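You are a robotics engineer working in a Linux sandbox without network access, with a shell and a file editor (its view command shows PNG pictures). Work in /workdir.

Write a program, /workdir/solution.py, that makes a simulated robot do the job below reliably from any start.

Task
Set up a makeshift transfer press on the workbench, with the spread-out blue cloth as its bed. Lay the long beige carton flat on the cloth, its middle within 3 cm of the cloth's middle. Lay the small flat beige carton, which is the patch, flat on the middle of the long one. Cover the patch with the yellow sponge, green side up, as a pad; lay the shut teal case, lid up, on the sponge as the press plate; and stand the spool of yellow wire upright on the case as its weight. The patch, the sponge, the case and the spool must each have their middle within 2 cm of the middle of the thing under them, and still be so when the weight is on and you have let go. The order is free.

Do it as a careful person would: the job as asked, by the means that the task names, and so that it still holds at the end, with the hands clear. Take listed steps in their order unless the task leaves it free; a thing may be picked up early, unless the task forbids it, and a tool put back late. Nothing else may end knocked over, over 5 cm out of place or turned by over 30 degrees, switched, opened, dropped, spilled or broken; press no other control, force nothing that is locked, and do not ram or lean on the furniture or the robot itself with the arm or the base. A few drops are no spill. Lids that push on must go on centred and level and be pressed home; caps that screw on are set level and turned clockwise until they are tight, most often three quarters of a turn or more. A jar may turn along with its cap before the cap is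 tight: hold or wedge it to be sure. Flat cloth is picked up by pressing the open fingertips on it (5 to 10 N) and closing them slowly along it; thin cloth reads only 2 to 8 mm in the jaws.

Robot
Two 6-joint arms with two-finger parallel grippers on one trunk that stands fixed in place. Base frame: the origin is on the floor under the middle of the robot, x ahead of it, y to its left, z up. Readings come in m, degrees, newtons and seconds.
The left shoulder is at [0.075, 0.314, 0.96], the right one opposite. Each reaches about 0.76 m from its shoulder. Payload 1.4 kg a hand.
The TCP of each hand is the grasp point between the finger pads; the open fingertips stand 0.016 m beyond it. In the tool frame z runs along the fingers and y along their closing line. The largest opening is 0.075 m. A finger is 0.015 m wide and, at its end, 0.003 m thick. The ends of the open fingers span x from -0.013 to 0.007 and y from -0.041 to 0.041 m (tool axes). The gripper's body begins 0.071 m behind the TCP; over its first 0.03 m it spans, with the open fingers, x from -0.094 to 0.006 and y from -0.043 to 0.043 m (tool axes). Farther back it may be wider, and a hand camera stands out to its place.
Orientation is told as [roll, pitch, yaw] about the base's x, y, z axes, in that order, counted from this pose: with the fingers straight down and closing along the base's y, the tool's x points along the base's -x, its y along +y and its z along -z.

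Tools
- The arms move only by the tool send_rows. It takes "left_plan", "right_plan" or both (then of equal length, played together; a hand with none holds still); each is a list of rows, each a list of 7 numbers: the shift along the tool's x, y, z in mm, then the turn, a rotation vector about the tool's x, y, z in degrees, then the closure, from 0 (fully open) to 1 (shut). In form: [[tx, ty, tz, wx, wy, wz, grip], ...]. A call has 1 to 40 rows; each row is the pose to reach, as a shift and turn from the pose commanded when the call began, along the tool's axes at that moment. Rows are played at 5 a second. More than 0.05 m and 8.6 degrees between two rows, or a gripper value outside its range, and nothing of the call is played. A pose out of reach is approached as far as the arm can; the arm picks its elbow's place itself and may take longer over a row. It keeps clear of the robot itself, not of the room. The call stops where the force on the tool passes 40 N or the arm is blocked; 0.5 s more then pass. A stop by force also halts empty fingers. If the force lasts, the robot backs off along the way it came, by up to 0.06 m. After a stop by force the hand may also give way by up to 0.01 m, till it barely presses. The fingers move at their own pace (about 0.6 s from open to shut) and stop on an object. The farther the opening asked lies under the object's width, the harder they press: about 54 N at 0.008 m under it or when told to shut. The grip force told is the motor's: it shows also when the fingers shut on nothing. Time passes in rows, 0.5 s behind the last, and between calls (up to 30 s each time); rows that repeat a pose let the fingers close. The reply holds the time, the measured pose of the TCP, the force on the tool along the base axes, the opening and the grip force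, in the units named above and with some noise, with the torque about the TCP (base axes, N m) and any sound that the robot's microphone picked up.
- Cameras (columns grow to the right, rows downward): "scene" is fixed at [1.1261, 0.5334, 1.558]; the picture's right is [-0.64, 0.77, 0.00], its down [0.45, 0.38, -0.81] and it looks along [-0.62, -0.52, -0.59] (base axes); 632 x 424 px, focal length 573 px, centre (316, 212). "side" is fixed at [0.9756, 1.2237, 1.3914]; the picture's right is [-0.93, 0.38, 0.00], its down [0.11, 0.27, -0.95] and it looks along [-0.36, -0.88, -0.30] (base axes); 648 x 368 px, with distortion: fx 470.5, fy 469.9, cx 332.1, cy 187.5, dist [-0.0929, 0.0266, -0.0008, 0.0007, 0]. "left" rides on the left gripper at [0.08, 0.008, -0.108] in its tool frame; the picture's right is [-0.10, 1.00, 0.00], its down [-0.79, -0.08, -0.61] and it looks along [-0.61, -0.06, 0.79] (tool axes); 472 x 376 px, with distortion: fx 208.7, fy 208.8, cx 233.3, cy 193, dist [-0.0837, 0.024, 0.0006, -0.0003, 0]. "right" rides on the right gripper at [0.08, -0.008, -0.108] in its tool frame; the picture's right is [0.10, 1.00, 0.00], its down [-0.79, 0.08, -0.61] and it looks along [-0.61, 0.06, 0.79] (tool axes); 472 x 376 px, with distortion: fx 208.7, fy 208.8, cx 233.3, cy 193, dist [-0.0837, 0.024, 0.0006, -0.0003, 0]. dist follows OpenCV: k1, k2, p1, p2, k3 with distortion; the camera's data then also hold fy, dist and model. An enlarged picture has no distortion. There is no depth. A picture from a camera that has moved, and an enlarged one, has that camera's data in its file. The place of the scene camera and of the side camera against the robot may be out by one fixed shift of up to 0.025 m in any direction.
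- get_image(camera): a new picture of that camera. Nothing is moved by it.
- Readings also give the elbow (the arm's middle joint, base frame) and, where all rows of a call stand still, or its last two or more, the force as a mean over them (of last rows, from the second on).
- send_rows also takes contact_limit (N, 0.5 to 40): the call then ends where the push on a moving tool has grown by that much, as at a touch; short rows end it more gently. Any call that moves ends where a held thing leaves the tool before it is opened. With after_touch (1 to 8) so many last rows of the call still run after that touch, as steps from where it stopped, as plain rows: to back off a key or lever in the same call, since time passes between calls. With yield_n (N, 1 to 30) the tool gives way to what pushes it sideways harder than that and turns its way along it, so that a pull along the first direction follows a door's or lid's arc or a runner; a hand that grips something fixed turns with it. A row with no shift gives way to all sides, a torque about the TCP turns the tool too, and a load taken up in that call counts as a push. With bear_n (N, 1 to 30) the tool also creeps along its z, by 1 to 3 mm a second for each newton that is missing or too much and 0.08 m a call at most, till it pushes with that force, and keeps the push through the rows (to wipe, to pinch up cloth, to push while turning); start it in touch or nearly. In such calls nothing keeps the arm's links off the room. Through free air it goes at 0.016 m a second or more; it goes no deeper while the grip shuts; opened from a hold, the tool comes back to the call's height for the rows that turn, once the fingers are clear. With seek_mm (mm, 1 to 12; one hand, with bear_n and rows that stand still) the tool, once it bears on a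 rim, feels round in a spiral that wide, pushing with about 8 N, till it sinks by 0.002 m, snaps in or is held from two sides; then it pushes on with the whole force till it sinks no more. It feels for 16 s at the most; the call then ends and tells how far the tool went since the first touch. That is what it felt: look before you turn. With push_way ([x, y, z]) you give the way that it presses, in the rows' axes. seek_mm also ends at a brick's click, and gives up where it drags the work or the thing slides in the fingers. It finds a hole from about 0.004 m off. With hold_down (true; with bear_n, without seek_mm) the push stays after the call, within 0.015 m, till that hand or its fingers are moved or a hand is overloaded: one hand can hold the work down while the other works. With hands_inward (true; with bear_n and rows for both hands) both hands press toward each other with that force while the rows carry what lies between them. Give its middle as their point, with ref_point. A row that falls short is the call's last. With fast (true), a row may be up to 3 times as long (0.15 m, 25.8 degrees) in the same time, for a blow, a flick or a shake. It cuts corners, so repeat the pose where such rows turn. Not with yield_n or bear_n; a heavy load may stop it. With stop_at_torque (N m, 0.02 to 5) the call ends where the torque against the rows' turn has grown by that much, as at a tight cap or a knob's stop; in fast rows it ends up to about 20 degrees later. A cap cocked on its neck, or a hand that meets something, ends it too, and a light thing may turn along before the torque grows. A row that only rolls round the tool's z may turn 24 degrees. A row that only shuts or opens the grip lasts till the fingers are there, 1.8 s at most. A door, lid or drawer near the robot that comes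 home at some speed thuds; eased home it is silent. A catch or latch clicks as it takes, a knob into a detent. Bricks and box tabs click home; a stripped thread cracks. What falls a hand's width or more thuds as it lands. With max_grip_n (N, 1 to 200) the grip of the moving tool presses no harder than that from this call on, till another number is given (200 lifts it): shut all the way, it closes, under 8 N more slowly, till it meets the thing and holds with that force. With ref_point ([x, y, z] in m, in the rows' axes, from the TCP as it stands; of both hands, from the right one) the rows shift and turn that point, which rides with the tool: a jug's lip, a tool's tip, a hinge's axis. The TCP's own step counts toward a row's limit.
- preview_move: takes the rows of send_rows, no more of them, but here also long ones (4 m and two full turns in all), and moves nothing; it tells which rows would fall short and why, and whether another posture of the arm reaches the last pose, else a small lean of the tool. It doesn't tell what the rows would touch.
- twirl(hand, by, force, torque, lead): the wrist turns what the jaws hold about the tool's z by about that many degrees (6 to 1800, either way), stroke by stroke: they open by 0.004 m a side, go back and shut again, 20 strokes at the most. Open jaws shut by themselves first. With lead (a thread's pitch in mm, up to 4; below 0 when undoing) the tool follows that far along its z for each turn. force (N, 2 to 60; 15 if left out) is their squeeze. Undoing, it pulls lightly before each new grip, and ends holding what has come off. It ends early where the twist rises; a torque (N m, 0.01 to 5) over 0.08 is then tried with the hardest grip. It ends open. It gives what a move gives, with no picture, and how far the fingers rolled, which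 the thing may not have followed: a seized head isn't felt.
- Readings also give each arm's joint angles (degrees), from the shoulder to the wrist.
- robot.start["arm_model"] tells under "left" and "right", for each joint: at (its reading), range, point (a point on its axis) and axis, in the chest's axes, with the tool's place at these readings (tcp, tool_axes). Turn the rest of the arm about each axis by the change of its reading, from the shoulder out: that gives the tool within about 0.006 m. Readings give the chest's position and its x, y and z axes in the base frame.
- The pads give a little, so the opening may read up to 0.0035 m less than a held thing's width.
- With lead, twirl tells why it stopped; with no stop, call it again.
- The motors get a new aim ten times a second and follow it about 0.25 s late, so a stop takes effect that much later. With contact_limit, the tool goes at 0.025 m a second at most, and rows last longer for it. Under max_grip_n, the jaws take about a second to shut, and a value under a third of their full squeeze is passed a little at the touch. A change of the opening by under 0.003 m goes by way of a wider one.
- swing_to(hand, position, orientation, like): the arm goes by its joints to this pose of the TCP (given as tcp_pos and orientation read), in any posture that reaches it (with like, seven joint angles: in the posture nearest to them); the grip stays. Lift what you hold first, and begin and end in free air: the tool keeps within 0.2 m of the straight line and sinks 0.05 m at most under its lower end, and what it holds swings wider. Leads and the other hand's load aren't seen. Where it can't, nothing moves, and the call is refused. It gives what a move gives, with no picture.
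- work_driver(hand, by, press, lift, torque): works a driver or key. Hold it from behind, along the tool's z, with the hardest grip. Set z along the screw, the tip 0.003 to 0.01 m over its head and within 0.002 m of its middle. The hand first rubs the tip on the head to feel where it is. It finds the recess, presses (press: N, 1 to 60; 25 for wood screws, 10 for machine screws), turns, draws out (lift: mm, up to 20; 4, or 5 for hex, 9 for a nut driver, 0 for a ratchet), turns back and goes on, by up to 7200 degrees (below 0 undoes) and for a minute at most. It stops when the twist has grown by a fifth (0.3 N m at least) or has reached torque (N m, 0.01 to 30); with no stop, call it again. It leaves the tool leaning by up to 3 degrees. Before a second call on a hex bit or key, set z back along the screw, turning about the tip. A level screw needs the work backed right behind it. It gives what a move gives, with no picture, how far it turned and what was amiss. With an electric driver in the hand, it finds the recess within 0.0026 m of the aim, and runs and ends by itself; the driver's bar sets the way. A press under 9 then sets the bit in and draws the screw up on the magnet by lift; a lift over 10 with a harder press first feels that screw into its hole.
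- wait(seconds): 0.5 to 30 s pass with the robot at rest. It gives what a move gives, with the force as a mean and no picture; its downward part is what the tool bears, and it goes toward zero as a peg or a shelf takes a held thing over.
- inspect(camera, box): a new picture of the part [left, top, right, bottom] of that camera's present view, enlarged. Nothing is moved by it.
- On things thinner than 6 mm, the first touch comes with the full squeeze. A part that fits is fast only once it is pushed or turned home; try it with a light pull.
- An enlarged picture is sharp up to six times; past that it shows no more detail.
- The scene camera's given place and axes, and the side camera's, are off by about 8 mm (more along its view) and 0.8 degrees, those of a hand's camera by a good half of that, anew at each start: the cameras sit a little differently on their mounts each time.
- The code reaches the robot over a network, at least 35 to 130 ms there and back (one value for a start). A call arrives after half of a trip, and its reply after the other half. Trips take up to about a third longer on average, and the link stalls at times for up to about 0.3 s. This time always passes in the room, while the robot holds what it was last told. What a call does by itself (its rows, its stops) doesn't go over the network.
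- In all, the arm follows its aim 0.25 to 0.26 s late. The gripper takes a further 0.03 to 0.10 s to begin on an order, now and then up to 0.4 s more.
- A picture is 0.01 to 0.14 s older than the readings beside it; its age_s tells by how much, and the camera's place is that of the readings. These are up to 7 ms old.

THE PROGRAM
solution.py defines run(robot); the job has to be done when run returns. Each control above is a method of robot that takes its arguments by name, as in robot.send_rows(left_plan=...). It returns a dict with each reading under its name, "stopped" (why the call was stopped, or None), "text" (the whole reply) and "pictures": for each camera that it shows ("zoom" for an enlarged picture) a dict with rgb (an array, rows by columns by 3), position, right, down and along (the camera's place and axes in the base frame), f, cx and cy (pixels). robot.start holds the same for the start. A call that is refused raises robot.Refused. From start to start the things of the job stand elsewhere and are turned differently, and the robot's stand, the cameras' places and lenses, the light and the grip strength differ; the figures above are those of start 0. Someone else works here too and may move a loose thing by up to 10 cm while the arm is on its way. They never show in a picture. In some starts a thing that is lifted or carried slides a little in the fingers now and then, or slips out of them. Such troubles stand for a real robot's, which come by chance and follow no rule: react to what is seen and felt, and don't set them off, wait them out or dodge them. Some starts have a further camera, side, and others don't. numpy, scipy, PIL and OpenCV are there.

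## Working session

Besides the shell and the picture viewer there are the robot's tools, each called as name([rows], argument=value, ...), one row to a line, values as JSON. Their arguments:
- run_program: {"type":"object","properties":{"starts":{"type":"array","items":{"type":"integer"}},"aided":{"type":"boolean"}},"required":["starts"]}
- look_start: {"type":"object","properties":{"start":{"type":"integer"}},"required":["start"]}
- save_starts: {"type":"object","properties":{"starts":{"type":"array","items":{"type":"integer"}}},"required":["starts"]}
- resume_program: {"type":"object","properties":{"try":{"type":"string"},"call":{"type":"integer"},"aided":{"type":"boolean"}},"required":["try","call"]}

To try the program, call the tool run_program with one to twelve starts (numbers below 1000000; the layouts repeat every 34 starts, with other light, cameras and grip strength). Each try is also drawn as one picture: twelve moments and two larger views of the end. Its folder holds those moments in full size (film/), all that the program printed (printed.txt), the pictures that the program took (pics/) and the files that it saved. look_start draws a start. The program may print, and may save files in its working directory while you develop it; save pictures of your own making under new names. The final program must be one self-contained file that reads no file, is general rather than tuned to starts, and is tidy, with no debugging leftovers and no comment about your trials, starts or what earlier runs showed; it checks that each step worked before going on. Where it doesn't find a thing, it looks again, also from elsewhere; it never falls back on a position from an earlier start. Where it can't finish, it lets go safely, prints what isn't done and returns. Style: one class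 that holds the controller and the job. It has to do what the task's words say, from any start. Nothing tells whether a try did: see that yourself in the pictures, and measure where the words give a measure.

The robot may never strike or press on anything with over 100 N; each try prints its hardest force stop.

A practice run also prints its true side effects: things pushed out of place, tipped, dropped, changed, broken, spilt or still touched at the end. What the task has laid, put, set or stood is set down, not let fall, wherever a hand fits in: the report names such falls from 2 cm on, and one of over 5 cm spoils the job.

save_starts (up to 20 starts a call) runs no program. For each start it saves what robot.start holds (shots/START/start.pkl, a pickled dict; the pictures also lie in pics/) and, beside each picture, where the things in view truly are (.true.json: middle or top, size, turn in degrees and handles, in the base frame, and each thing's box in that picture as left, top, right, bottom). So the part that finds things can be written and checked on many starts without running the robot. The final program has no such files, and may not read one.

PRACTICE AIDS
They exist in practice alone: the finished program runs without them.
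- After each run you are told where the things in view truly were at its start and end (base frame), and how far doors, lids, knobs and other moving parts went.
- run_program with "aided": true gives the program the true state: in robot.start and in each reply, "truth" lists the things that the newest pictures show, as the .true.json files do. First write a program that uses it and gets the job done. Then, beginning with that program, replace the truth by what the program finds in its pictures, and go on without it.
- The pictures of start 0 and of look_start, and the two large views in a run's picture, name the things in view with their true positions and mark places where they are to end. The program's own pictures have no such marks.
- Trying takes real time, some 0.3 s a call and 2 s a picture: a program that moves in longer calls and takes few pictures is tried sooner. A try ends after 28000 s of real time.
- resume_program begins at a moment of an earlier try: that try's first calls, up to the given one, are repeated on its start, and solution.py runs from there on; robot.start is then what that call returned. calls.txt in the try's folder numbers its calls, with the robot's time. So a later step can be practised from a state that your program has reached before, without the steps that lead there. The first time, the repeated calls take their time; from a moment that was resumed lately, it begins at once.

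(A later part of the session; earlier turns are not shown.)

```bash
cd /workdir; cat dev/src/f_look.py
```

```text
    # ------------------------------------------------------------------ finding things

    def next_layer(self):
        """The layer that belongs on the pile's top, in a tuple that is empty if there is none."""
        return LAYERS[LAYERS.index(self.pile[-1]) + 1:][:1] if self.pile else ()

    def resting_height(self, spot):
        return CLOTH_TOP if self.cloth is not None and self.depth(self.cloth, spot) > 0 else BENCH

    def hand_parts(self, hand):
        """The parts of a hand that hide things from its camera, with their poses in the tool's frame."""
        fingers = [(FINGERS[side], frame([0, side * self.gap(hand) / 2, 0])) for side in FINGERS]
        return [(GRIPPER_BODY, frame()), *fingers]

    def screens(self, skip=(), hand=None):
        """The parts that may hide things: other things, and the hand that looks, with its load."""
        parts = [(part, place) for name, place in self.places.items() if name not in skip for part in PARTS[name]]
        if hand:
            tool = self.tool(hand)
            parts += [(part, tool @ pose) for part, pose in self.hand_parts(hand)]
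            if hand in self.held and self.held[hand][0] not in skip:
                name, held = self.held[hand]
                parts += [(part, tool @ held) for part in PARTS[name]]
        return parts

    @staticmethod
    def outlines(mask):
        """The outlines of a mask's regions, the largest first."""
        found = cv2.findContours(mask, cv2.RETR_EXTERNAL, cv2.CHAIN_APPROX_NONE)[0]
        return sorted(found, key=cv2.contourArea, reverse=True)

    def find_cloth(self, view):
        """Note the cloth's outline and middle, if enough of it shows."""
        mask = cv2.morphologyEx((view.likeness["blue"] > 0.5).astype(np.uint8), cv2.MORPH_OPEN, np.ones((3, 3)))
        rims = [self.unproject(view, rim[:, 0], CLOTH_TOP)[:, :2] for rim in self.outlines(mask)[:4] if len(rim) > 40]
        if rims:
            rim = np.vstack([rim for rim in rims if np.linalg.norm(rim.mean(0) - rims[0].mean(0)) < 0.25])
            outline = cv2.convexHull(rim.astype(np.float32))
            centre, sides, _ = cv2.minAreaRect(outline)
            if 0.28 < min(sides) and max(sides) < 0.40:
                self.cloth, self.middle = outline, np.array(centre)

    def find_wall(self, view):
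        """Note the bench's longest edge that has the whole robot on its inner side: the wall stands behind it."""
        top = np.maximum(view.likeness["wood"] * ramp(view.tint[..., 2], -1.1, -0.7), view.likeness["blue"]) > 0.5
        top = cv2.morphologyEx(top.astype(np.uint8), cv2.MORPH_CLOSE, np.ones((3, 3)))
        top = cv2.morphologyEx(top, cv2.MORPH_OPEN, np.ones((7, 7)))
        longest = 10
        for outline in self.outlines(top)[:1]:
            pixels = outline[np.all((outline > 2) & (outline < np.array(top.shape[::-1]) - 3), 2)]
            rim = self.unproject(view, pixels, BENCH) * [1, 1, 0]
            rim = rim[np.linalg.norm(rim, axis=1) < 1.3]
            for outward, along, _ in np.swapaxes(turn("z", np.arange(0, 360, 0.5)), 1, 2):
                offset = np.percentile(rim @ outward, 97)
                edge = rim[abs(rim @ outward - offset) < 0.006]
                length = len(np.unique(np.round(edge @ along, 2)))
                if length > longest and max(base @ outward for base in ARM_BASE.values()) + 0.05 < offset < 0.9:
                    longest, self.wall = length, (edge, outward, along)
        if longest > 10:
            edge, outward, along = self.wall
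            slope, offset = np.polyfit(edge @ along, edge @ outward, 1)
            self.wall = np.r_[outward - slope * along, offset + WALL_GAP]

    def best_match(self, view, name, pose, span, rise, screens):
        """The pose near the given one, at any heading, in which the thing's colours match best."""
        shifts, best = lattice(span, span, rise), (-1, pose)
        for yaw in range(0, 180, {SPOOL: 180, LONG: 6}.get(name, 15)):
            turned = nudge(pose, 0, np.radians(yaw) * UP)
            scores = self.match(view, {name: turned}, screens, shifts)
            if scores.max() > best[0]:
                best = scores.max(), nudge(turned, shifts[scores.argmax()])
        return best

    def likely_places(self, view, name):
        """Poses at which the bench, seen from above, shows the thing's top, its flank, and bare ground around."""
        length, width, height = SIZE[name]
        grid = np.mgrid[0.15:1.05:0.004, -0.9:0.7:0.004, BENCH + height:1].squeeze().transpose(1, 2, 0)
        pixels = self.project(view, grid)[0]
        top, flank, wood, cloth = (self.sample(view.likeness[colour], pixels)
                                   for colour in (PARTS[name][-1].colour, PARTS[name][0].colour, "wood", "blue"))
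        around = (1 - top) * (0.3 + 0.7 * np.max([flank, wood, cloth], 0))
        offsets = np.mgrid[-0.1:0.101:0.004, -0.1:0.101:0.004].transpose(1, 2, 0)
        yaws, scores = np.arange(0, 180, 10), []
        for yaw in yaws:
            beyond = np.max(abs(offsets @ turn("z", yaw)[:2, :2]) - [length / 2, width / 2], -1)
            inside, ring = (mask / mask.sum() for mask in (beyond < -0.002, (beyond > 0.002) & (beyond < 0.016)))
            scores.append(cv2.filter2D(top, -1, inside) * cv2.filter2D(around, -1, ring)
                          * (0.4 + 0.6 * ramp(cv2.filter2D(flank, -1, ring), 0, 0.1)))
        best = np.max(scores, 0)
        peaks = np.argwhere((best == cv2.dilate(best, np.ones((15, 15)))) & (best > 0.08))
        for row, column in sorted(peaks, key=lambda peak: -best[tuple(peak)])[:4]:
            spot = grid[row, column]
            yaw = yaws[np.argmax([score[row, column] for score in scores])]
            yield frame([*spot[:2], self.resting_height(spot)], turn("z", yaw))

    def search(self, view, name, screens):
        """Look for a thing all over a picture, and on the pile if it comes next.  Gives what might be it:
        scores (0 to 1) and poses."""
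        guesses = []
        for pose in self.likely_places(view, name):
            guesses += [pose, self.best_match(view, name, pose, 0.012, 0, screens)[1]]
        if name in self.next_layer():
            guesses.append(self.best_match(view, name, frame(self.goal_of(name)), 0.032, 0, screens)[1])
        return [self.confirm(view, name, guess, screens) for guess in guesses]

    def locate(self, view, names, hand=None):
        """Note where a picture shows these loose things.  No two things can be at the same place."""
        screens, finds = self.screens(set(LAYERS) - set(self.pile), hand), []
        settled = {name: place for name, place in self.places.items() if name not in names}

        def apart(name, place):
            return not any(self.overlap(name, place, *entry) for entry in settled.items())

        for name in names:
            options = [self.confirm(view, name, self.places[name], screens)] if name in self.places else []
            if not options or options[0][0] < 0.6:
                options = [option for option in options + self.search(view, name, screens) if apart(name, option[1])]
                if hand is None and max((score for score, _ in options), default=0) < 0.6:
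                    options = self.confirm_closely(name, options, screens)
            finds += [(score, name, place) for score, place in options if score > 0.38]
        for _, name, place in sorted(finds, key=lambda find: -find[0]):
            if name not in settled and apart(name, place):
                self.places[name] = settled[name] = place
                if place[2, 3] > CLOTH_TOP + 0.008:
                    self.pile.append(name)

    def overlap(self, name, place, other, pose):
        """Whether the middle of either thing lies in the other."""
        return min(self.distance(place, np.array([[0, 0, SIZE[name][2] / 2, 0]]), other, pose),
                   self.distance(pose, np.array([[0, 0, SIZE[other][2] / 2, 0]]), name, place)) < 0.004

    def confirm_closely(self, name, options, screens):
        """Judge the best few doubtful finds anew, each in an enlarged scene picture."""
        judged = []
        for score, place in sorted(options, key=lambda option: -option[0]):
            known = any(self.overlap(name, place, name, pose) for _, pose in judged)
            if score > 0.12 and len(judged) < 3 and not known:
                view = self.scene_view(self.corners(name, place))
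                guesses = place, self.best_match(view, name, place, 0.012, 0, screens)[1]
                outcomes = [self.confirm(view, name, guess, screens) for guess in guesses]
                judged.append(max(outcomes, key=lambda outcome: outcome[0]))
        return judged

    def confirm(self, view, name, pose, screens):
        """Fit a lying thing in a picture whose camera may be nearer or farther than thought.  Gives a score
        (0 to 1) and the thing's pose."""
        moved, found = self.fit(view, {name: pose}, {name: [0.04, 0.04, 0.03, 0, 0, 0.3]}, [0] * 6, UP, screens, 0.008)
        ray = moved[name][:3, 3] + SIZE[name][2] / 2 * UP - view.pose[:3, 3]
        rise = pose[2, 3] - moved[name][2, 3]
        score = found[name] * self.match(view, moved, screens)[0] * ramp(abs(rise), 0.09, 0.05)
        return score, nudge(moved[name], ray * rise / ray[2])

    def scene_view(self, around=None):
        """A picture from the scene camera: whole, or enlarged about some points."""
        if around is None:
            picture = self.robot.get_image(camera="scene")["pictures"]["scene"]
        else:
            whole = self.wholes["scene"]
            whole.pose = whole.pose if self.scene_pose is None else self.scene_pose
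            picture = self.robot.inspect(camera="scene", box=self.box_about(whole, around, 12))["pictures"]["zoom"]
        view = self.view_of("scene", picture)
        view.pose = view.pose if self.scene_pose is None else self.scene_pose
        return view

    def box_about(self, view, points, margin):
        """The part of a picture, of the picture's own shape, that holds the points."""
        size = np.array(view.rgb.shape[1::-1])
        pixels = np.clip(self.project(view, points)[0], 0, size)
        half = size * np.clip(np.max((np.ptp(pixels, axis=0) + 2 * margin) / size), 0.2, 1) / 2
        centre = np.clip((pixels.min(0) + pixels.max(0)) / 2, half, size - half)
        return [int(edge) for edge in (*(centre - half), *(centre + half))]

    def survey(self):
        """Look over the bench with the scene camera: the cloth, the pile, and the loose things."""
        view = self.scene_view()
        self.find_cloth(view)
        # A layer that has slipped from the hand may lie on the pile and hide its top.
        self.locate(view, [name for name in self.next_layer() if name not in self.places])
        self.check_pile(view)
        self.locate(view, [name for name in LAYERS if name not in self.pile and self.misses[name] < 2])
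        if self.scene_pose is None:
            spreads = {name: [0.05, 0.05, 0, 0, 0, 0.2] for name in self.places}
            for _ in range(2):
                self.places.update(self.fit(view, self.places, spreads, [0, 0, 0.02, 0.012, 0.012, 0],
                                            view.pose[:3, 3], reach=0.004)[0])
            self.scene_pose = view.pose
            self.find_cloth(view)
            self.find_wall(view)

    def check_pile(self, whole):
        """Measure the pile in an enlarged scene picture.  Top layers that are not there are struck from it."""
        while self.pile:
            poses, shifts = self.as_stacked(self.pile), lattice(0.12, 0.12, 0)
            shift = shifts[self.match(whole, poses, (), shifts).argmax()]
            poses = {name: nudge(pose, shift) for name, pose in poses.items()}
            view = self.scene_view(np.vstack([self.corners(name, pose) for name, pose in poses.items()]))
            terms = [0.01, 0.01, 0, 0, 0, 0.03], poses[LONG][:3, 3], ()
            best = self.seek_top(view, self.judge(view, view.pose, poses, *terms), self.pile, 0.06, *terms)
            if best.found[self.pile[-1]] > 0.45:
                for name, pose in best.poses.items():
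                    self.places[name] = self.scene_pose @ np.linalg.inv(best.camera) @ pose
                return
            del self.places[self.pile.pop()]

    def judge(self, view, camera, poses, camera_spread, pivot, screens):
        """Fit one lying thing, or the layers of the pile, from a guess of the camera's pose.  Gives the
        outcome and its score (0 to 2)."""
        *lower, top = poses
        spreads = {name: [0.0015, 0.0015, 0.001, 0.015, 0.015, 0.03] for name in lower}
        spreads[top] = [0.004, 0.004, 0.001, 0.03, 0.03, 0.1] if lower else [0, 0, 0, 0, 0, 0.2]
        spreads[next(iter(poses))][2:5] = 0, 0, 0
        view.pose = camera
        moved, found = self.fit(view, poses, spreads, camera_spread, pivot, screens)
        shown = np.mean([found[name] for name in poses if name != PATCH or name == top])
        return SimpleNamespace(camera=view.pose, poses=moved, found=found,
                               score=shown + self.match(view, moved, screens)[0])

    def seek_top(self, view, best, layers, margin, camera_spread, pivot, screens):
        """Try whether a pile of these layers, with the top one wherever it matches best, fits the picture
        better by a margin than the outcome so far."""
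        if len(layers) == 1:
            return best
        view.pose, poses, top = best.camera, self.as_stacked(layers, best.poses), layers[-1]
        under = [(part, poses[name]) for name in layers[:-1] for part in PARTS[name]]
        poses[top] = self.best_match(view, top, poses[top], 0.024, 0, [*screens, *under])[1]
        other = self.judge(view, best.camera, poses, camera_spread, pivot, screens)
        return other if other.score > best.score + margin else best

    def as_stacked(self, names, places=None):
        """The poses of the pile's layers if each lies level on the one under it."""
        places, heights = places or self.places, CLOTH_TOP + np.cumsum([0, *(SIZE[name][2] for name in names)])
        return {name: frame([*places[name][:2, 3], height], turn("z", heading(places[name][:3, 0])))
                for name, height in zip(names, heights)}

    def look_around(self):
        """Look for what is missing from elsewhere: with the hands' cameras, and past the moved arms."""
        for hand, veer in product(HANDS, (0, -30, 30)):
            missing = [name for name in LAYERS if name not in self.places]
            if not missing and self.cloth is not None:
                break
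            self.park(*set(HANDS) - {hand})
            toward = heading(np.r_[(0.5, 0) if self.cloth is None else self.middle, 0] - ARM_BASE[hand])
            self.travel(hand, self.off_wall(hand, self.radial_pose(hand, toward + veer, 0.34, 1.06, 22), 0.06))
            self.find_cloth(self.scene_view())
            self.locate(self.hand_view(hand), missing, hand)
            self.locate(self.scene_view(), [name for name in missing
                                            if name not in self.places and self.misses[name] < 2])

    def hand_view(self, hand, around=None, margin=0):
        """A picture from a hand's camera, whole or enlarged about some points, with the camera's true pose as
        far as it is known."""
        self.settle(hand)
        whole = self.wholes[hand]
        mount = nudge(self.mounts[hand], self.mount_errors.get(hand, 0))
        whole.pose = self.tool(hand) @ mount
        if around is None:
            picture = self.robot.get_image(camera=hand)["pictures"][hand]
        else:
            picture = self.robot.inspect(camera=hand, box=self.box_about(whole, around, margin))["pictures"]["zoom"]
        view = self.view_of(hand, picture)
        view.read, view.mount = view.pose @ np.linalg.inv(self.mounts[hand]), mount
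        view.pose = self.as_true(hand, view.read) @ mount
        return view

    def calibrate(self, hand):
        """Learn how the hand's camera really sits, from where it sees the fingertips.  What lies behind them
        may mislead, so two views have to agree."""
        for other in self.anchored - {hand}:
            self.errors[hand] = self.errors[other][0], np.eye(3)
        toward, findings = np.r_[self.middle, 0] - ARM_BASE[hand], []
        tips = np.array([TIP * [1, side, 1] for side in (-1, 1)])
        self.set_grip(hand, 0.0)
        for veer, draw_in in product((0, 12, -12), (0.1, 0.17)):
            radius = min(np.hypot(*toward[:2]), 0.56) - draw_in
            self.travel(hand, self.radial_pose(hand, heading(toward) + veer, radius, self.free_height(), 24))
            view = self.hand_view(hand, carry(self.tool(hand), tips), 50)
            view.pose = view.mount
            pixels = [self.fingertip(view, pixel) for pixel in self.project(view, tips)[0]]
            if all(pixel is not None for pixel in pixels):
                rays = unit(np.c_[(pixels - view.centre) / view.focal, [1, 1]]) @ view.mount[:3, :3].T
                across = [np.eye(3) - np.outer(ray, ray) for ray in rays]
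                error = np.linalg.solve(sum(across), across[0] @ tips[0] + across[1] @ tips[1]) - view.mount[:3, 3]
                for earlier in findings:
                    if np.linalg.norm(error - earlier) < 0.002:
                        self.mount_errors[hand] = (error + earlier) / 2
                        return
                findings.append(error)
        self.mount_errors[hand] = min(findings, key=np.linalg.norm, default=np.zeros(3))

    @staticmethod
    def fingertip(view, pixel):
        """The topmost point of the dark finger near a pixel, or None if what lies behind it is too dark."""
        half = int(0.1 * view.focal)
        corner = np.maximum(pixel.astype(int) - half, 0)
        light = view.rgb[corner[1]:corner[1] + 2 * half, corner[0]:corner[0] + 2 * half].max(2)
        light = cv2.resize(cv2.GaussianBlur(light, (0, 0), 0.5), None, fx=3, fy=3)
        behind, finger = np.percentile(light[:half], 20), np.percentile(light[-half:], 8)
        labels = cv2.connectedComponents((light < (behind + finger) / 2).astype(np.uint8))[1]
        if behind < 1.6 * finger or not labels[-1].any():
            return None
        rows, columns = np.nonzero(labels == np.bincount(labels[-1][labels[-1] > 0]).argmax())
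        top = columns[rows < rows.min() + 9]
        if min(rows.min(), top.min(), light.shape[1] - 1 - top.max()) == 0:
            return None
        return corner + np.array([top.mean() + 0.5, rows.min()]) / 3 - 0.5

    def corners(self, name, pose):
        return carry(pose, slab(*SIZE[name][:2], [(0, 0), (SIZE[name][2], 0)]))

    def look(self, hand, names, doubt):
        """Look at a thing, or at the layers of the stack, and at what the hand holds.  `doubt` tells how far
        (m) they may be from where they are thought to be.  Tells whether they were seen."""
        around = [self.corners(name, self.places[name]) for name in names]
        if hand in self.held:
            around.append(self.corners(self.held[hand][0], self.tool(hand) @ self.held[hand][1]))
        view = self.hand_view(hand, np.vstack(around), 15 + 1200 * doubt)
        if hand in self.held:
            self.see_held(hand, view)
        return bool(names) and self.see_lying(hand, view, names, doubt)

    def see_lying(self, hand, view, names, doubt):
        """Fit a lying thing or the pile in a hand's picture, and learn from that where the hand truly is.  Tells
        whether all is there."""
        start, screens, rise = view.pose, self.screens(names, hand), np.clip(doubt / 2, 0.009, 0.028)
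        if len(names) == 1:
            poses = {names[0]: self.places[names[0]]}
            pose = self.best_match(view, names[0], poses[names[0]], doubt, rise, screens)[1]
            shift = pose[:3, 3] - poses[names[0]][:3, 3]
            guess = shift, {names[0]: nudge(pose, -shift)}
        else:
            poses, shifts = self.as_stacked(names), lattice(doubt, doubt, rise, step=0.003)
            guess = shifts[np.argmax(self.match(view, poses, screens, shifts) - np.linalg.norm(shifts, axis=1))], poses
        best = None
        for shift, poses in ((np.zeros(3), poses), guess):
            camera = nudge(start, -shift)
            terms = ([0.01, 0.01, 0.01, 0.03, 0.03, 0.002], (camera @ np.linalg.inv(view.mount))[:3, 3],
                     self.screens(names) + [(part, nudge(pose, -shift)) for part, pose in self.screens(LAYERS, hand)])
            outcome = self.judge(view, camera, poses, *terms)
            if best is None or outcome.score > best.score + 0.05:
                best, best_terms = outcome, terms
        if hand not in self.held:
            best = self.seek_top(view, best, names, 0.1, *best_terms)
            if PATCH in names[:-1]:  # it cannot be seen under the sponge, but its height can
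                best = self.seek_top(view, best, [name for name in names if name != PATCH], 0.2, *best_terms)
        if max(best.found.values()) < 0.5:
            return False
        tool = best.camera @ np.linalg.inv(view.mount)
        self.errors[hand] = tool[:3, 3] - view.read[:3, 3], view.read[:3, :3].T @ tool[:3, :3]
        self.anchored.add(hand)
        self.places.update({name: pose for name, pose in best.poses.items() if best.found[name] > 0.35})
        if len(best.poses) < len(names):
            self.pile.remove(PATCH)
            del self.places[PATCH]
            raise Setback("the patch has slid out from under the sponge")
        return best.found[names[-1]] > 0.35

    def see_held(self, hand, view):
        """Fit the thing in the hand, which may have slid between the pads."""
        name, held = self.held[hand]
        view, screens = SimpleNamespace(**vars(view) | {"pose": view.mount}), self.hand_parts(hand)
        shifts = lattice(0.028, 0, 0.028)
        unlikely = 4 * np.linalg.norm(shifts, axis=1)
        k, best = np.argmax(self.match(view, {name: held}, screens, shifts) - unlikely), 0.75
        for guess, doubt in ((held, 0), (nudge(held, shifts[k]), 0.1 + unlikely[k])):
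            moved, found = self.fit(view, {name: guess}, {name: [0.004, 0.001, 0.004, 0, 0, 0]}, [0] * 6, UP, screens)
            off_centre = abs(moved[name][1, 3])
            score = found[name] + self.match(view, moved, screens)[0] - doubt - 100 * off_centre
            if score > best:
                best, self.held[hand] = score, (name, moved[name])
```

```bash
cd /workdir; cat dev/src/g_job.py; cat dev/build.sh dev/hooks.py dev/vb.sh
```

```text
    # ------------------------------------------------------------------ handling things

    def goal_of(self, name):
        """Where the middle of a layer's underside belongs.  All that the patch bears goes over its middle."""
        below = [layer for layer in self.pile if LAYERS.index(layer) < LAYERS.index(name)]
        if not below:
            return np.r_[self.middle, CLOTH_TOP]
        return np.r_[self.places[below[:2][-1]][:2, 3], self.places[below[-1]][2, 3] + SIZE[below[-1]][2]]

    def free_spot(self, hand):
        """A place on the cloth, clear of the pile and of other things, where the hand can set its load down."""
        name, held = self.held[hand]
        radius = np.hypot(*SIZE[name][:2]) / 2
        spots = np.r_[self.middle, CLOTH_TOP] + lattice(0.18, 0.18, 0, step=0.02)
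        spots = spots[self.depth(self.cloth, spots) > 0.6 * radius + 0.008]
        gaps = [self.distance(frame(spots), np.array([[0, 0, 0, radius]]), *entry) for entry in self.places.items()]
        off_middle = np.linalg.norm(spots[:, :2] - self.middle, axis=1)
        gap = np.min([np.full(len(spots), 0.05) if name == LONG else off_middle - 0.06 - radius, *gaps], 0)
        costs = 4 * ramp(gap, 0.05, 0) + 500 * np.maximum(-gap, 0) + 5 * off_middle
        costs += [min(self.settings(hand, name, held[None], spot, self.places)[1][0], 30) for spot in spots]
        return spots[costs.argmin()]

    def approach(self, name, goal, plan):
        """Bring the hand over a thing, looking twice on the way down.  Gives the plan as it then stands."""
        hand = plan.hand
        if hand not in self.mount_errors:
            self.calibrate(hand)
        self.set_grip(hand, float(plan.sliding), 10)
        doubt = 0.028 if hand in self.anchored else 0.056
        self.travel(hand, self.off_wall(hand, self.stand_off(hand, plan.pose, 0.08), 0.8 * doubt))
        for doubt in (doubt, 0.012):
            if not self.look(hand, list(self.pile) if name in self.pile else [name], doubt):
                self.misses[name] += 1
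                self.anchored.discard(hand)
                if name not in self.pile:
                    del self.places[name]
                raise Setback(f"the {name} is not where it was")
            plan = self.plan(name, goal, [hand], plan.sliding, plan.pose)
            if plan is None or plan.blockers:
                raise Setback(f"the {name} lies otherwise than thought")
            if doubt > 0.012:
                above = self.places[name][2, 3] + SIZE[name][2] + 0.03 - plan.pose[2, 3]
                self.glide(hand, self.stand_off(hand, plan.pose, above), 0.004)
        return plan

    def pick(self, name, goal, plan):
        """Take a thing and lift it."""
        hand, pose = plan.hand, self.approach(name, goal, plan).pose
        extent = abs(pose[:3, 1] @ self.places[name][:3, :3]) @ SIZE[name]
        self.set_grip(hand, max(0.0, round(1 - (extent + 0.025) / OPENING, 1)))  # no wider than it takes
        self.glide(hand, pose, 0.0025, step=0.006)
        lying = np.linalg.inv(self.tool(hand)) @ self.places[name]
        held = self.clamped(name, lying)
        self.set_grip(hand, 1.0, GRASPS[name][4])
        width, askew = np.linalg.norm(held[1, :2] * SIZE[name][:2]), np.linalg.norm(held[1, :2] - lying[1, :2])
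        if not 0.72 * width < self.gap(hand) < width + 0.005 + 0.015 * askew:
            self.misses[name] += 1
            self.fumbles.append(pose)
            raise Setback(f"the fingers did not get a good hold of the {name}")
        self.held[hand], self.misses[name] = (name, held), 0
        del self.places[name]
        if name in self.pile:
            self.pile.remove(name)
        self.rise(hand, 0.035)

    def slide(self, name, plan):
        """Press the shut fingers lightly on a thing and draw it along; harder, if it has not followed before."""
        start = self.places[name][:3, 3]
        stuck = sum(np.linalg.norm(start - earlier) < 0.012 for earlier in self.strokes)
        if stuck > 3:
            raise Impasse(f"the {name} cannot be brought within reach")
        plan = self.approach(name, None, plan)
        self.glide(plan.hand, self.within_reach(plan.hand, nudge(plan.pose, 0.003 * UP)), 0.0025, step=0.006)
        rows = np.arange(29)
        shares, presses = np.interp(rows, (4, 24), (0, 1)), np.interp(rows, (0, 4, 24, 28), (0, 1, 1, 0))
        self.strokes.append(start)
        self.follow(plan.hand, nudge(plan.pose, shares[:, None] * plan.stroke), SLIDING_PRESS * 1.4 ** stuck * presses)
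        self.places[name] = nudge(self.places[name], plan.stroke)
        self.rise(plan.hand, 0.05)
        self.park(plan.hand)
        self.set_grip(plan.hand, 0.0)

    def put(self, hand, stacking):
        """Set the held thing down, on the pile or else aside on the cloth, and look at how it lies."""
        name = self.held[hand][0]
        under = list(self.pile) if stacking else []
        spot = None if stacking else self.free_spot(hand)

        def over(height):
            goal = self.goal_of(name) if stacking else spot
            poses, cost = self.settings(hand, name, self.held[hand][1][None], goal, self.places)
            if stacking and np.isinf(cost[0]):
                raise Setback(f"the {name} cannot be set on the pile as it is held")
            return self.within_reach(hand, nudge(poses[0], height * UP))

        pose = over(0.035)
        if under:
            beside = pose[:3, 1] * np.sign(pose[:3, 1] @ (self.tool(hand) - pose)[:3, 3])
            back = 0.75 * (pose[2, 3] - BENCH) * ramp(-pose[2, 2], 0.8, 0.5)  # to have all of the pile in sight
            pose = nudge(pose, 0.075 * beside - back * pose[:3, 2] * [1, 1, 0])
        self.travel(hand, self.within_reach(hand, pose))
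        if not self.look(hand, under, 0.028 if hand in self.anchored else 0.056) and under:
            self.anchored.discard(hand)
            raise Setback("the pile is not as it was")
        if under:
            self.travel(hand, over(0.03))
        for _ in range(3):
            self.glide(hand, over(0.014), 0.004, step=0.008)
            self.look(hand, under, 0.012)
            if np.linalg.norm((over(0.014) - self.tool(hand))[:3, 3]) < 0.009:
                break
        self.glide(hand, over(0.008), 0.002, step=0.004)
        # Pressed on the patch, the squeezed sponge would shoot it away.
        self.glide(hand, over(0.004 if name == SPONGE else -0.002), step=0.004)
        place = self.tool(hand) @ self.held.pop(hand)[1]
        self.places[name] = frame([*place[:2, 3], (self.goal_of(name) if stacking else spot)[2]],
                                  turn("z", heading(place[:3, 0])))
        if stacking:
            self.pile.append(name)
            self.placings[name] += 1
        self.set_grip(hand, 0.0)
        self.glide(hand, self.stand_off(hand, self.tool(hand), 0.06))
        self.look(hand, under + [name], 0.009)

    def move(self, name, stacking, waiting=()):
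        """Put a thing on the pile, or aside; or first do what has to be done for that."""
        goal = self.goal_of(name) if stacking else None
        plan = self.plan(name, goal) or self.plan(name, None, sliding=True)
        if plan is None:
            raise Impasse(f"the {name} is out of reach")
        blockers = [other for other in plan.blockers if other not in waiting]
        if blockers:
            self.move(blockers[0], False, (*waiting, name))
        elif plan.sliding:
            self.slide(name, plan)
        else:
            self.pick(name, goal, plan)
            self.put(plan.hand, stacking)

    # ------------------------------------------------------------------ the job

    def sound_layers(self):
        """How many layers of the pile, from below, lie flat, centred and in their order.  The top one is held
        to a closer measure, which keeps the pile in balance, as long as trying again may help."""
        middle = self.middle
        for count, name in enumerate(self.pile):
            place, allowed = self.places[name], 0.027 if name == LONG else 0.017
            if name == self.pile[-1] and self.placings[name] < 3:
                middle, allowed = self.goal_of(name)[:2], 0.018 if name == LONG else 0.008
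            if name != LAYERS[count] or np.linalg.norm(place[:2, 3] - middle) > allowed or place[2, 2] < 0.99:
                return count
            middle = place[:2, 3]
        return len(self.pile)

    def advance(self):
        """Look at how things stand and do the next step.  Tells whether the press is complete."""
        for hand in HANDS:
            self.park(hand)
        self.survey()
        if self.cloth is None or len(self.places) < len(LAYERS):
            self.look_around()
        if self.cloth is None:
            raise Impasse("the cloth was not found")
        sound = self.sound_layers()
        if sound == len(LAYERS):
            return True
        name = LAYERS[sound]
        if self.pile[sound:] not in ([], [name]):
            self.move(self.pile[-1], False)
            return False
        if name not in self.places:
            raise Impasse(f"the {name} was not found")
        bed = np.array([[0, 0, 0, 0.09 if name == LONG else 0]])
        on_bed = [other for other, place in self.places.items() if other != name and other not in self.pile
                  and self.distance(frame(self.goal_of(LONG)), bed, other, place) < 0]
        self.move(on_bed[0] if on_bed else name, stacking=not on_bed)
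        return False

    def free_hand(self, hand):
        """Set aside what the hand still holds, or open it and lift it off the work."""
        if hand not in self.aims:
            self.wake(hand)
        if hand in self.held:
            self.rise(hand, 0.02)
            self.put(hand, False)
        elif self.grips[hand] or self.clearance(hand, self.tool(hand)) < 0.02:
            self.set_grip(hand, 0.0)
            self.rise(hand, 0.06)

    def wake(self, hand):
        """Draw the hand clear of the trunk, then lift and tilt it so that its camera sees the bench."""
        self.take_aim(hand)
        start = self.tool(hand)
        radius = np.linalg.norm(start[:2, 3] - ARM_BASE[hand][:2])
        if radius < 0.23:
            start = nudge(start, (radius - 0.27) * self.inward(hand, start))
            self.glide(hand, start)
        self.glide(hand, frame([*start[:2, 3], max(start[2, 3], 1.02)], turn("y", -30) @ FINGERS_DOWN), step=0.025)

    def let_go(self, hand):
        """Lower a load that could not be set aside onto whatever is under it, and open the hand."""
        if hand in self.held:
            self.glide(hand, nudge(self.tool(hand), -self.clearance(hand, self.tool(hand)) * UP), step=0.006)
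            del self.held[hand]
            self.free_hand(hand)

    def build(self):
        """Go on step by step until the press stands."""
        setbacks = Counter()
        for _ in range(40):
            try:
                for hand in HANDS:
                    self.free_hand(hand)
                if self.advance():
                    return
            except (Setback, self.robot.Refused) as setback:
                print(f"Looking again: {setback}")
                setbacks[str(setback)] += 1
                if setbacks[str(setback)] > 5:
                    raise Impasse(f"time and again {setback}") from setback
        raise Impasse("it took too many steps")

    def work(self):
        try:
            self.build()
            print("The press is set up.")
        except Impasse as impasse:
            for step, hand in product((self.free_hand, self.let_go, self.park), HANDS):
                with suppress(Setback, self.robot.Refused):
                    step(hand)
            print(f"Not done, since {impasse}. Not in place: {', '.join(LAYERS[self.sound_layers():])}.")


def run(robot):
    TransferPress(robot).work()
#!/bin/bash
cd /workdir/dev; cat src/[a-g]_*.py > main.py
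if [ "$1" = final ]; then cp main.py ../solution.py; else cat main.py hooks.py $1 > ../solution.py; fi
python -m py_compile ../solution.py


# ======================= dev hooks =======================
import pickle, copy, time, traceback
np.set_printoptions(precision=1, suppress=True, linewidth=220)
_V = open("verbose.txt", "w"); _LOG = []; _N = [0]; _T0 = time.time()
def _v(*a): print(f"[{_N[0]}]", *a, file=_V, flush=True)
_TN = {LONG: 'test leads carton', PATCH: 'bits carton', SPONGE: 'sponge', CASE: 'teal bit case', SPOOL: 'small yellow wire spool'}
class _Spy:
    def __init__(s, robot): s._r = robot; s.start = robot.start; s.Refused = robot.Refused; s.truth = {}; s.pic = None
    def __getattr__(s, n):
        def call(**k):
            _N[0] += 1
            r = getattr(s._r, n)(**k)
            if r.get('pictures'):
                s.pic = r['pictures']
                for t in r.get('truth') or []: s.truth[t['name']] = t
            if r.get('stopped') or 'short' in r.get('text', '') or 'sound' in r.get('text', ''):
                _v('   !!', n, r.get('stopped'), [l for l in r['text'].split('\n') if not l.startswith(('left_', 'right_', 'chest'))])
            return r
        return call
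def _state(p): return copy.deepcopy({k: v for k, v in p.__dict__.items() if k not in ('robot', 'wholes', 'readings')} | {'readings': {k: v for k, v in p.readings.items() if k not in ('pictures', 'truth', 'arm_model')}})
def _ps(T): return f"{T[:3,3]*1000} y{heading(T[:3,0]):.0f} t{np.degrees(np.arccos(np.clip(abs(T[2,2]),0,1))):.1f}"
def _tr(p, n):
    t = p.robot.truth.get(_TN[n]); return '' if t is None else f"TRUE {np.array(t['centre'])*1000} y{t.get('yaw',0)+90:.0f} t{t.get('tilt')}"
def _wrap(name, after, before=None):
    f = getattr(TransferPress, name, None)
    if f is None: return
    def g(p, *a, **k):
        b = before(p, *a, **k) if before else None
        try: r = f(p, *a, **k)
        except Exception as e: _v(name, 'RAISED', repr(e)); raise
        if after: after(p, r, b, *a, **k)
        return r
    setattr(TransferPress, name, g)
def _err(p, h): return f"err {p.errors[h][0]*1000} {Rotation.from_matrix(p.errors[h][1]).as_rotvec(degrees=True)}"
_F = {}
def _fit(p, r, b, *a, **k): _F.update({n: round(float(x), 2) for n, x in r[1].items()})
_wrap('fit', _fit)
def _look(p, r, b, h, names, *a, **k):
    _LOG.append(('look', _N[0], b, (h, names, *a), p.robot.pic, copy.deepcopy(p.robot.truth), _state(p)))
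    _v('look', h, r, _err(p, h), {n: _F.get(n) for n in names}); _F2 = dict(_F); _F.clear()
    for n in names:
        if n in p.places: _v('      ', n, _ps(p.places[n]), _tr(p, n))
    if h in p.held: n, T = p.held[h]; _v('       held', n, _F2.get(n), T[:3, 3] * 1000, _ps(p.tool(h) @ T), _tr(p, n))
_wrap('look', _look, lambda p, *a, **k: _state(p))
def _survey(p, r, b, *a, **k):
    _LOG.append(('survey', _N[0], b, a, p.robot.pic, copy.deepcopy(p.robot.truth), _state(p)))
    _v('survey', None if p.middle is None else p.middle * 1000, p.robot.truth.get('microfibre cloth', {}).get('centre'), p.pile)
    for n in p.places: _v('      ', n, _ps(p.places[n]), _tr(p, n))
_wrap('survey', _survey, lambda p, *a, **k: _state(p))
def _mv(tag): return lambda p, r, b, h, goal, *a, **k: _v(tag, h, _ps(goal), 'miss', (p.tool(h) - goal)[:3, 3] * 1000, f'calls {_N[0]-b} slack {p.slack(h, goal)*1000:.0f} F', p.readings[h + '_contact_force'], 'gap', p.gap(h))
_wrap('glide', _mv('glide'), lambda *a, **k: _N[0]); _wrap('travel', _mv('travel'), lambda *a, **k: _N[0])
_wrap('set_grip', lambda p, r, b, h, *a, **k: _v('grip', h, a, p.gap(h), p.readings[h + '_grip_force']))
_wrap('calibrate', lambda p, r, b, h: (_v('calib', h, p.mount_errors[h] * 1000, p.casts), _LOG.append(('calib', _N[0], None, (h,), p.robot.pic, None, _state(p)))))
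for _n in ('pick', 'put', 'slide', 'look_around', 'move'):
    _wrap(_n, None, lambda p, *a, _n=_n, **k: _v('==', _n, [x for x in a if isinstance(x, (str, bool))], 'clock', p.readings['clock'], f'real {time.time()-_T0:.0f}'))
def run(robot):
    try: TransferPress(_Spy(robot)).work()
    except Exception: traceback.print_exc(file=_V); print(traceback.format_exc()[-400:])
    finally: pickle.dump((robot.start, _LOG), open('log.pkl', 'wb')); _v(f'real {time.time()-_T0:.0f}')
#!/bin/bash
# vb.sh run from to [grep -v pattern]
awk -F'[][]' -v a=$2 -v b=$3 '$2>=a && $2<=b' /workdir/runs/$1/verbose.txt | grep -v "${4:-^NONE}" | sed 's/  */ /g; s/long carton/long/g; s/calls [0-9]* //' | cut -c1-${W:-170}
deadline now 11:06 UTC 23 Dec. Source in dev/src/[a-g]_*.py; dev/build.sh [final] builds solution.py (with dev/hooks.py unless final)
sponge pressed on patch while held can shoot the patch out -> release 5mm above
```

```bash
cd /workdir; grep '!!' runs/036_start213/verbose.txt runs/036_start240/verbose.txt | cut -c1-700; echo; dev/vb.sh 036_start213 90 135; echo; dev/vb.sh 036_start240 0 20; grep -l "forearm leant" runs/*/verbose.txt; grep -l "leant" runs/*/verbose.txt | wc -l
```

```text
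runs/036_start213/verbose.txt:[100]    !! send_rows stopped in row 5 (right hand): the arm was blocked; the commanded pose is now the measured one ['clock: 172.1', "right joints allow a turn about the tool's z of: [160.0, -80.0]", 'the right forearm leant on something, up to 12 N', 'stops so far: 1', 'stopped in row 5 (right hand): the arm was blocked; the commanded pose is now the measured one']
runs/036_start213/verbose.txt:[108]    !! send_rows stopped in row 5 (right hand): the arm was blocked; the commanded pose is now the measured one ['clock: 185.3', "right joints allow a turn about the tool's z of: [160.0, -80.0]", 'the right forearm leant on something, up to 10 N', 'stops so far: 2', 'stopped in row 5 (right hand): the arm was blocked; the commanded pose is now the measured one']
runs/036_start213/verbose.txt:[128]    !! send_rows stopped in row 10 (right hand): the arm was blocked; the commanded pose is now the measured one ['clock: 219.3', "right joints allow a turn about the tool's z of: [160.0, -80.0]", 'the right forearm leant on something, up to 13 N', 'stops so far: 3', 'stopped in row 10 (right hand): the arm was blocked; the commanded pose is now the measured one']
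runs/036_start240/verbose.txt:[4]    !! send_rows stopped in row 8 (right hand): the arm was blocked; the commanded pose is now the measured one ['clock: 6.2', "right joints allow a turn about the tool's z of: [180.0, -70.0]", 'the right forearm leant on something, up to 10 N', 'stops so far: 1', 'stopped in row 8 (right hand): the arm was blocked; the commanded pose is now the measured one']

[90] grip right (0.0,) 0.0746 0.0
[91] glide right [ 473.7 -339.4 1002.6] y175 t32.5 miss [ 0.6 -0.3 -0.9] slack 76 F [0.5, 0.5, -3.0] gap 0.0746
[93] look right True err [ 8.1 30.5 5.5] [-1. -2.6 0.8] {'long': 1.0, 'patch': 0.47}
[93] long [ 491.4 -341.1 906. ] y-7 t0.0 TRUE [ 479. -373. 913.] y174 t0
[93] patch [ 491.5 -342.1 921.8] y-4 t0.2 TRUE [ 480. -374. 927.] y-5 t0
[94] travel right [ 266.8 -440.4 1080. ] y146 t28.0 miss [-1.1 1.3 1.7] slack 27 F [0.9, -0.5, -2.4] gap 0.0746
[96] survey [ 486.6 -337. ] [0.474, -0.369, 0.903] ['long', 'patch']
[96] spool [ 673.3 -678.1 900. ] y58 t0.0 TRUE [ 662. -707. 920.] y149 t0
[96] case [ 457.6 -110. 900. ] y180 t0.0 TRUE [ 447. -145. 908.] y180 t0
[96] sponge [ 514.1 -645. 900. ] y-0 t0.0 TRUE [ 503. -675. 916.] y90 tNone
[96] long [ 490.7 -341.3 906. ] y-7 t0.0 TRUE [ 479. -373. 913.] y174 t0
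[96] patch [ 493.7 -342.8 921.8] y-5 t0.9 TRUE [ 480. -374. 927.] y-5 t0
[96] == move ['sponge'] clock 163.9 real 157
[96] == pick ['sponge'] clock 163.9 real 157
[96] grip right (0.0, 10) 0.0746 0.1
[97] travel right [ 479.7 -635.6 1004.1] y180 t46.0 miss [-0.4 -0.6 0.6] slack 18 F [-4.1, 6.6, -3.2] gap 0.0746
[99] look right True err [ 3.3 23.4 4.7] [-0.2 -1.9 -0. ] {'sponge': 1.0}
[99] sponge [ 514.1 -645. 900. ] y-1 t0.0 TRUE [ 503. -675. 916.] y90 tNone
[100] !! send_rows stopped in row 5 (right hand): the arm was blocked; the commanded pose is now the measured one ['clock: 172.1', "right joints allow a turn about the to
[101] glide RAISED Setback('the right arm was stopped')
[101] pick RAISED Setback('the right arm was stopped')
[101] move RAISED Setback('the right arm was stopped')
[102] travel right [ 266.8 -440.4 1080. ] y146 t28.0 miss [ 0.8 2.2 -0.5] slack 28 F [0.2, -1.6, 0.4] gap 0.0746
[104] survey [ 486.7 -337. ] [0.474, -0.369, 0.903] ['long', 'patch']
[104] spool [ 673.3 -678.2 900. ] y62 t0.0 TRUE [ 662. -707. 920.] y149 t0
[104] case [ 457.3 -109.9 900. ] y180 t0.0 TRUE [ 447. -145. 908.] y180 t0
[104] sponge [ 514.1 -645. 900. ] y-0 t0.0 TRUE [ 503. -675. 916.] y90 tNone
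[104] long [ 490.7 -341.3 906. ] y-7 t0.0 TRUE [ 479. -373. 913.] y174 t0
[104] patch [ 494. -342.9 922. ] y-5 t0.6 TRUE [ 480. -374. 927.] y-5 t0
[104] == move ['sponge'] clock 177.2 real 167
[104] == pick ['sponge'] clock 177.2 real 167
[104] grip right (0.0, 10) 0.0746 0.0
[105] travel right [ 479.7 -635.6 1004.1] y180 t46.0 miss [-3.5 -3.5 1.8] slack 20 F [-3.8, 6.3, -3.8] gap 0.0746
[107] look right True err [ 3.4 23.7 4.8] [-0.1 -1.8 -0. ] {'sponge': 0.99}
[107] sponge [ 514.1 -645. 900. ] y-1 t0.0 TRUE [ 503. -675. 916.] y90 tNone
[108] !! send_rows stopped in row 5 (right hand): the arm was blocked; the commanded pose is now the measured one ['clock: 185.3', "right joints allow a turn about the to
[109] glide RAISED Setback('the right arm was stopped')
[109] pick RAISED Setback('the right arm was stopped')
[109] move RAISED Setback('the right arm was stopped')
[110] travel right [ 266.8 -440.4 1080. ] y146 t28.0 miss [ 0.7 -0.3 -1.1] slack 28 F [2.0, -1.1, 2.2] gap 0.0746
[112] survey [ 486.6 -337. ] [0.474, -0.369, 0.903] ['long', 'patch']
[112] spool [ 673.3 -678.1 900. ] y66 t0.0 TRUE [ 662. -707. 920.] y149 t0
[112] case [ 457.3 -110. 900. ] y180 t0.0 TRUE [ 447. -145. 908.] y180 t0
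[112] sponge [ 514.1 -645. 900. ] y-0 t0.0 TRUE [ 503. -675. 916.] y90 tNone
[112] long [ 490.7 -341.3 906. ] y-7 t0.0 TRUE [ 479. -373. 913.] y174 t0
[112] patch [ 494. -342.9 922. ] y-5 t0.7 TRUE [ 480. -374. 927.] y-5 t0
[112] == move ['sponge'] clock 190.5 real 175
[112] == pick ['sponge'] clock 190.5 real 175
[112] grip right (0.0, 10) 0.0746 0.0
[113] travel right [ 479.7 -635.6 1004.1] y180 t46.0 miss [-1.6 1.1 0.5] slack 20 F [-8.7, 10.6, -5.1] gap 0.0746
[115] look right True err [ 3.3 23.8 4.5] [-0.1 -1.9 -0.1] {'sponge': 0.99}
[115] sponge [ 514.1 -645. 900. ] y-1 t0.0 TRUE [ 503. -675. 916.] y90 tNone
[119] glide right [ 494.7 -644.8 962. ] y179 t46.0 miss [ 2.3 -0.5 2.1] slack 25 F [-4.8, 7.8, 1.0] gap 0.0746
[121] look right True err [ 4.5 24.3 4.9] [-0.1 -1.8 -0.1] {'sponge': 1.0}
[121] sponge [ 514.1 -645. 900. ] y-1 t0.0 TRUE [ 503. -675. 916.] y90 tNone
[121] grip right (0.0,) 0.0746 0.1
[125] glide right [ 508.3 -644.9 924.1] y179 t46.0 miss [-1.5 3.7 -4.5] slack 32 F [-2.7, 6.7, -1.9] gap 0.0746
[126] grip right (1.0, 7) 0.0559 4.2
[128] !! send_rows stopped in row 10 (right hand): the arm was blocked; the commanded pose is now the measured one ['clock: 219.3', "right joints allow a turn about the t
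[129] glide RAISED Setback('the right arm was stopped')
[129] pick RAISED Setback('the right arm was stopped')
[129] move RAISED Setback('the right arm was stopped')
[130] glide right [ 505.3 -634.9 971.4] y177 t43.6 miss [ 0.6 -1.2 1.9] slack 8 F [-5.1, 4.7, -2.1] gap 0.0559
[130] == put ['right', False] clock 221.4 real 214
[132] travel right [ 579.4 -218.2 960.6] y-171 t45.1 miss [-4.3 0.7 -5. ] slack 99 F [5.9, 0.7, 1.2] gap 0.0559
[134] look right False err [ 4.5 24.3 4.9] [-0.1 -1.8 -0.1] {}
[134] held sponge 0.88 [ 9.5 0.3 18.5] [ 581.1 -216.1 935.3] y9 t0.3 TRUE [ 571. -243. 954.] y90 tNone

[2] glide left [ 305.6 297.5 1032.9] y180 t30.0 miss [-1.1 -0.6 0.9] slack 52 F [1.5, 0.1, 2.4] gap 0.0752
[4] !! send_rows stopped in row 8 (right hand): the arm was blocked; the commanded pose is now the measured one ['clock: 6.2', "right joints allow a turn about the tool's
[5] glide RAISED Setback('the right arm was stopped')
[6] travel left [ 310. 298.1 1080. ] y180 t28.0 miss [ 0.6 0.3 -2.1] slack 29 F [-2.6, 0.1, -5.0] gap 0.0752
[7] travel right [ 267.1 -440.1 1080. ] y146 t28.0 miss [-0.5 0.8 0.4] slack 29 F [-0.7, -1.7, -2.4] gap 0.075
[8] survey [ 472.2 -172.4] [0.474, -0.169, 0.903] []
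[8] spool [ 714.2 -328.5 900. ] y50 t0.0 TRUE [ 717. -323. 920.] y197 t0
[8] case [457.8 54.8 900. ] y179 t0.0 TRUE [463. 55. 908.] y180 t0
[8] long [681.8 27.9 900. ] y-0 t0.0 TRUE [685. 30. 908.] y180 t0
[8] sponge [ 402.8 -500.4 900. ] y-0 t0.0 TRUE [ 405. -496. 916.] y90 tNone
[8] patch [555.2 42.1 900. ] y109 t0.0 TRUE [559. 43. 906.] y110 t0
[8] == move ['long'] clock 11.5 real 11
[8] == pick ['long'] clock 11.5 real 11
[8] grip left (0.0,) 0.0752 0.1
[9] travel left [ 362.5 -46.6 1000. ] y131 t24.0 miss [-0.6 -0.5 1.4] slack 43 F [-3.6, 4.8, -3.2] gap 0.0752
[12] travel left [ 316.4 6.2 1000. ] y131 t24.0 miss [ 0.1 0.7 -2.5] slack 58 F [-1.1, 1.3, -1.6] gap 0.0752
[14] calib left [ 6.7 1.8 -2.5] {'scene': array([ 0.1, -0.2, 4.9]), 'left': array([ 0.1, -0.2, 5.1]), 'right': array([ 0.1, -0.2, 4.9])}
[14] grip left (0.0, 10) 0.0752 0.0
[15] travel left [ 625.2 29.8 1001.4] y180 t52.0 miss [-1.3 0.1 7.9] slack 3 F [1.6, -1.4, 2.8] gap 0.0752
[17] look left True err [-10.4 -7.4 6.9] [ 0.2 -1.6 -0.2] {'long': 0.96}
[17] long [681.8 27.9 900. ] y-0 t0.0 TRUE [685. 30. 908.] y180 t0
runs/015_start5/verbose.txt
runs/027_start54/verbose.txt
runs/036_start213/verbose.txt
runs/036_start240/verbose.txt
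4
```

```bash
cd /workdir; ls runs/036_start213 runs/036_start213/film runs/036_start240; cat runs/036_start213/printed.txt runs/036_start240/printed.txt; cat dev/show.py dev/tm.py dev/tc.py
```

```text
runs/036_start213:
calls.txt
film
film.png
log.pkl
pics
printed.txt
solution.py
verbose.txt

runs/036_start213/film:
00_0s.png
01_23s.png
02_52s.png
03_81s.png
04_105s.png
05_130s.png
06_164s.png
07_190s.png
08_230s.png
09_290s.png
10_351s.png
11_415s.png

runs/036_start240:
calls.txt
film
film.png
log.pkl
pics
printed.txt
solution.py
verbose.txt
Looking again: the right arm was stopped
Looking again: the right arm was stopped
Looking again: the right arm was stopped
The press is set up.
Looking again: the right arm was stopped
Looking again: the patch is not where it was
The press is set up.
# show.py run call... : overlays as logged
from tv import *
start,log=load(sys.argv[1]); ims=[]
for kind,n,b,args,pic,truth,a in log:
    if str(n) not in sys.argv[2:]: continue
    p=revive(start,a,pic)
    if kind=='survey':
        v=p.view_of('scene',list(pic.values())[0]); v.pose=p.scene_pose if p.scene_pose is not None else v.pose; im=draw(p,v,p.places,z=1)
    else:
        h=args[0]; v=p.hand_view(h,np.zeros((1,3)),0); poses={k:p.places[k] for k in (args[1] if kind=='look' else []) if k in p.places}
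        if h in p.held: poses[p.held[h][0]]=p.tool(h)@p.held[h][1]
        im=draw(p,v,poses,p.screens(LAYERS,h),z=1)
    cv2.putText(im,str(n),(4,16),0,.5,(255,255,0)); ims.append(im)
sheet(ims,min(3,len(ims)))
# large misses of moves
import glob,re,sys,numpy as np
for f in sorted(sum((glob.glob('/workdir/runs/'+a+'*/verbose.txt') for a in sys.argv[1:]),[])):
    if '030_start49' in f: continue
    last=''
    for l in open(f):
        if '==' in l: last=re.sub(r" clock.*",'',l.split('==')[1].strip())
        m=re.match(r'\[(\d+)\] (travel|glide) (\w+) \[(.*?)\] y\S+ t(\S+) miss \[(.*?)\].*slack (\S+) F \[(.*?)\]',l)
        if m:
            miss=np.array(m[6].split(),float)
            if np.linalg.norm(miss)>13.5: print(f.split('/')[-2],m[1],m[2],m[3][0],last,np.array(m[4].split(),float).round(),'t',m[5],'miss',miss.round(),'slack',m[7],'F',m[8])
# when does the cloth move?
from tv import *
np.set_printoptions(precision=0)
for run in sorted(sum((glob.glob('/workdir/runs/'+a+'*') for a in sys.argv[1:]),[])):
    start,log=pickle.load(open(run+'/log.pkl','rb')); last=None
    for kind,n,b,args,pic,truth,a in log:
        if not truth or 'microfibre cloth' not in truth: continue
        c=np.array(truth['microfibre cloth']['corners'])[:,:2]*1000
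        if last is not None and abs(c-last[1]).max()>1.5: print(run[-12:],last[0],'->',n,kind,args[1][-1:] if kind=='look' else '',[v[0] for v in a['held'].values()],(c-last[1]).mean(0))
        last=n,c
```

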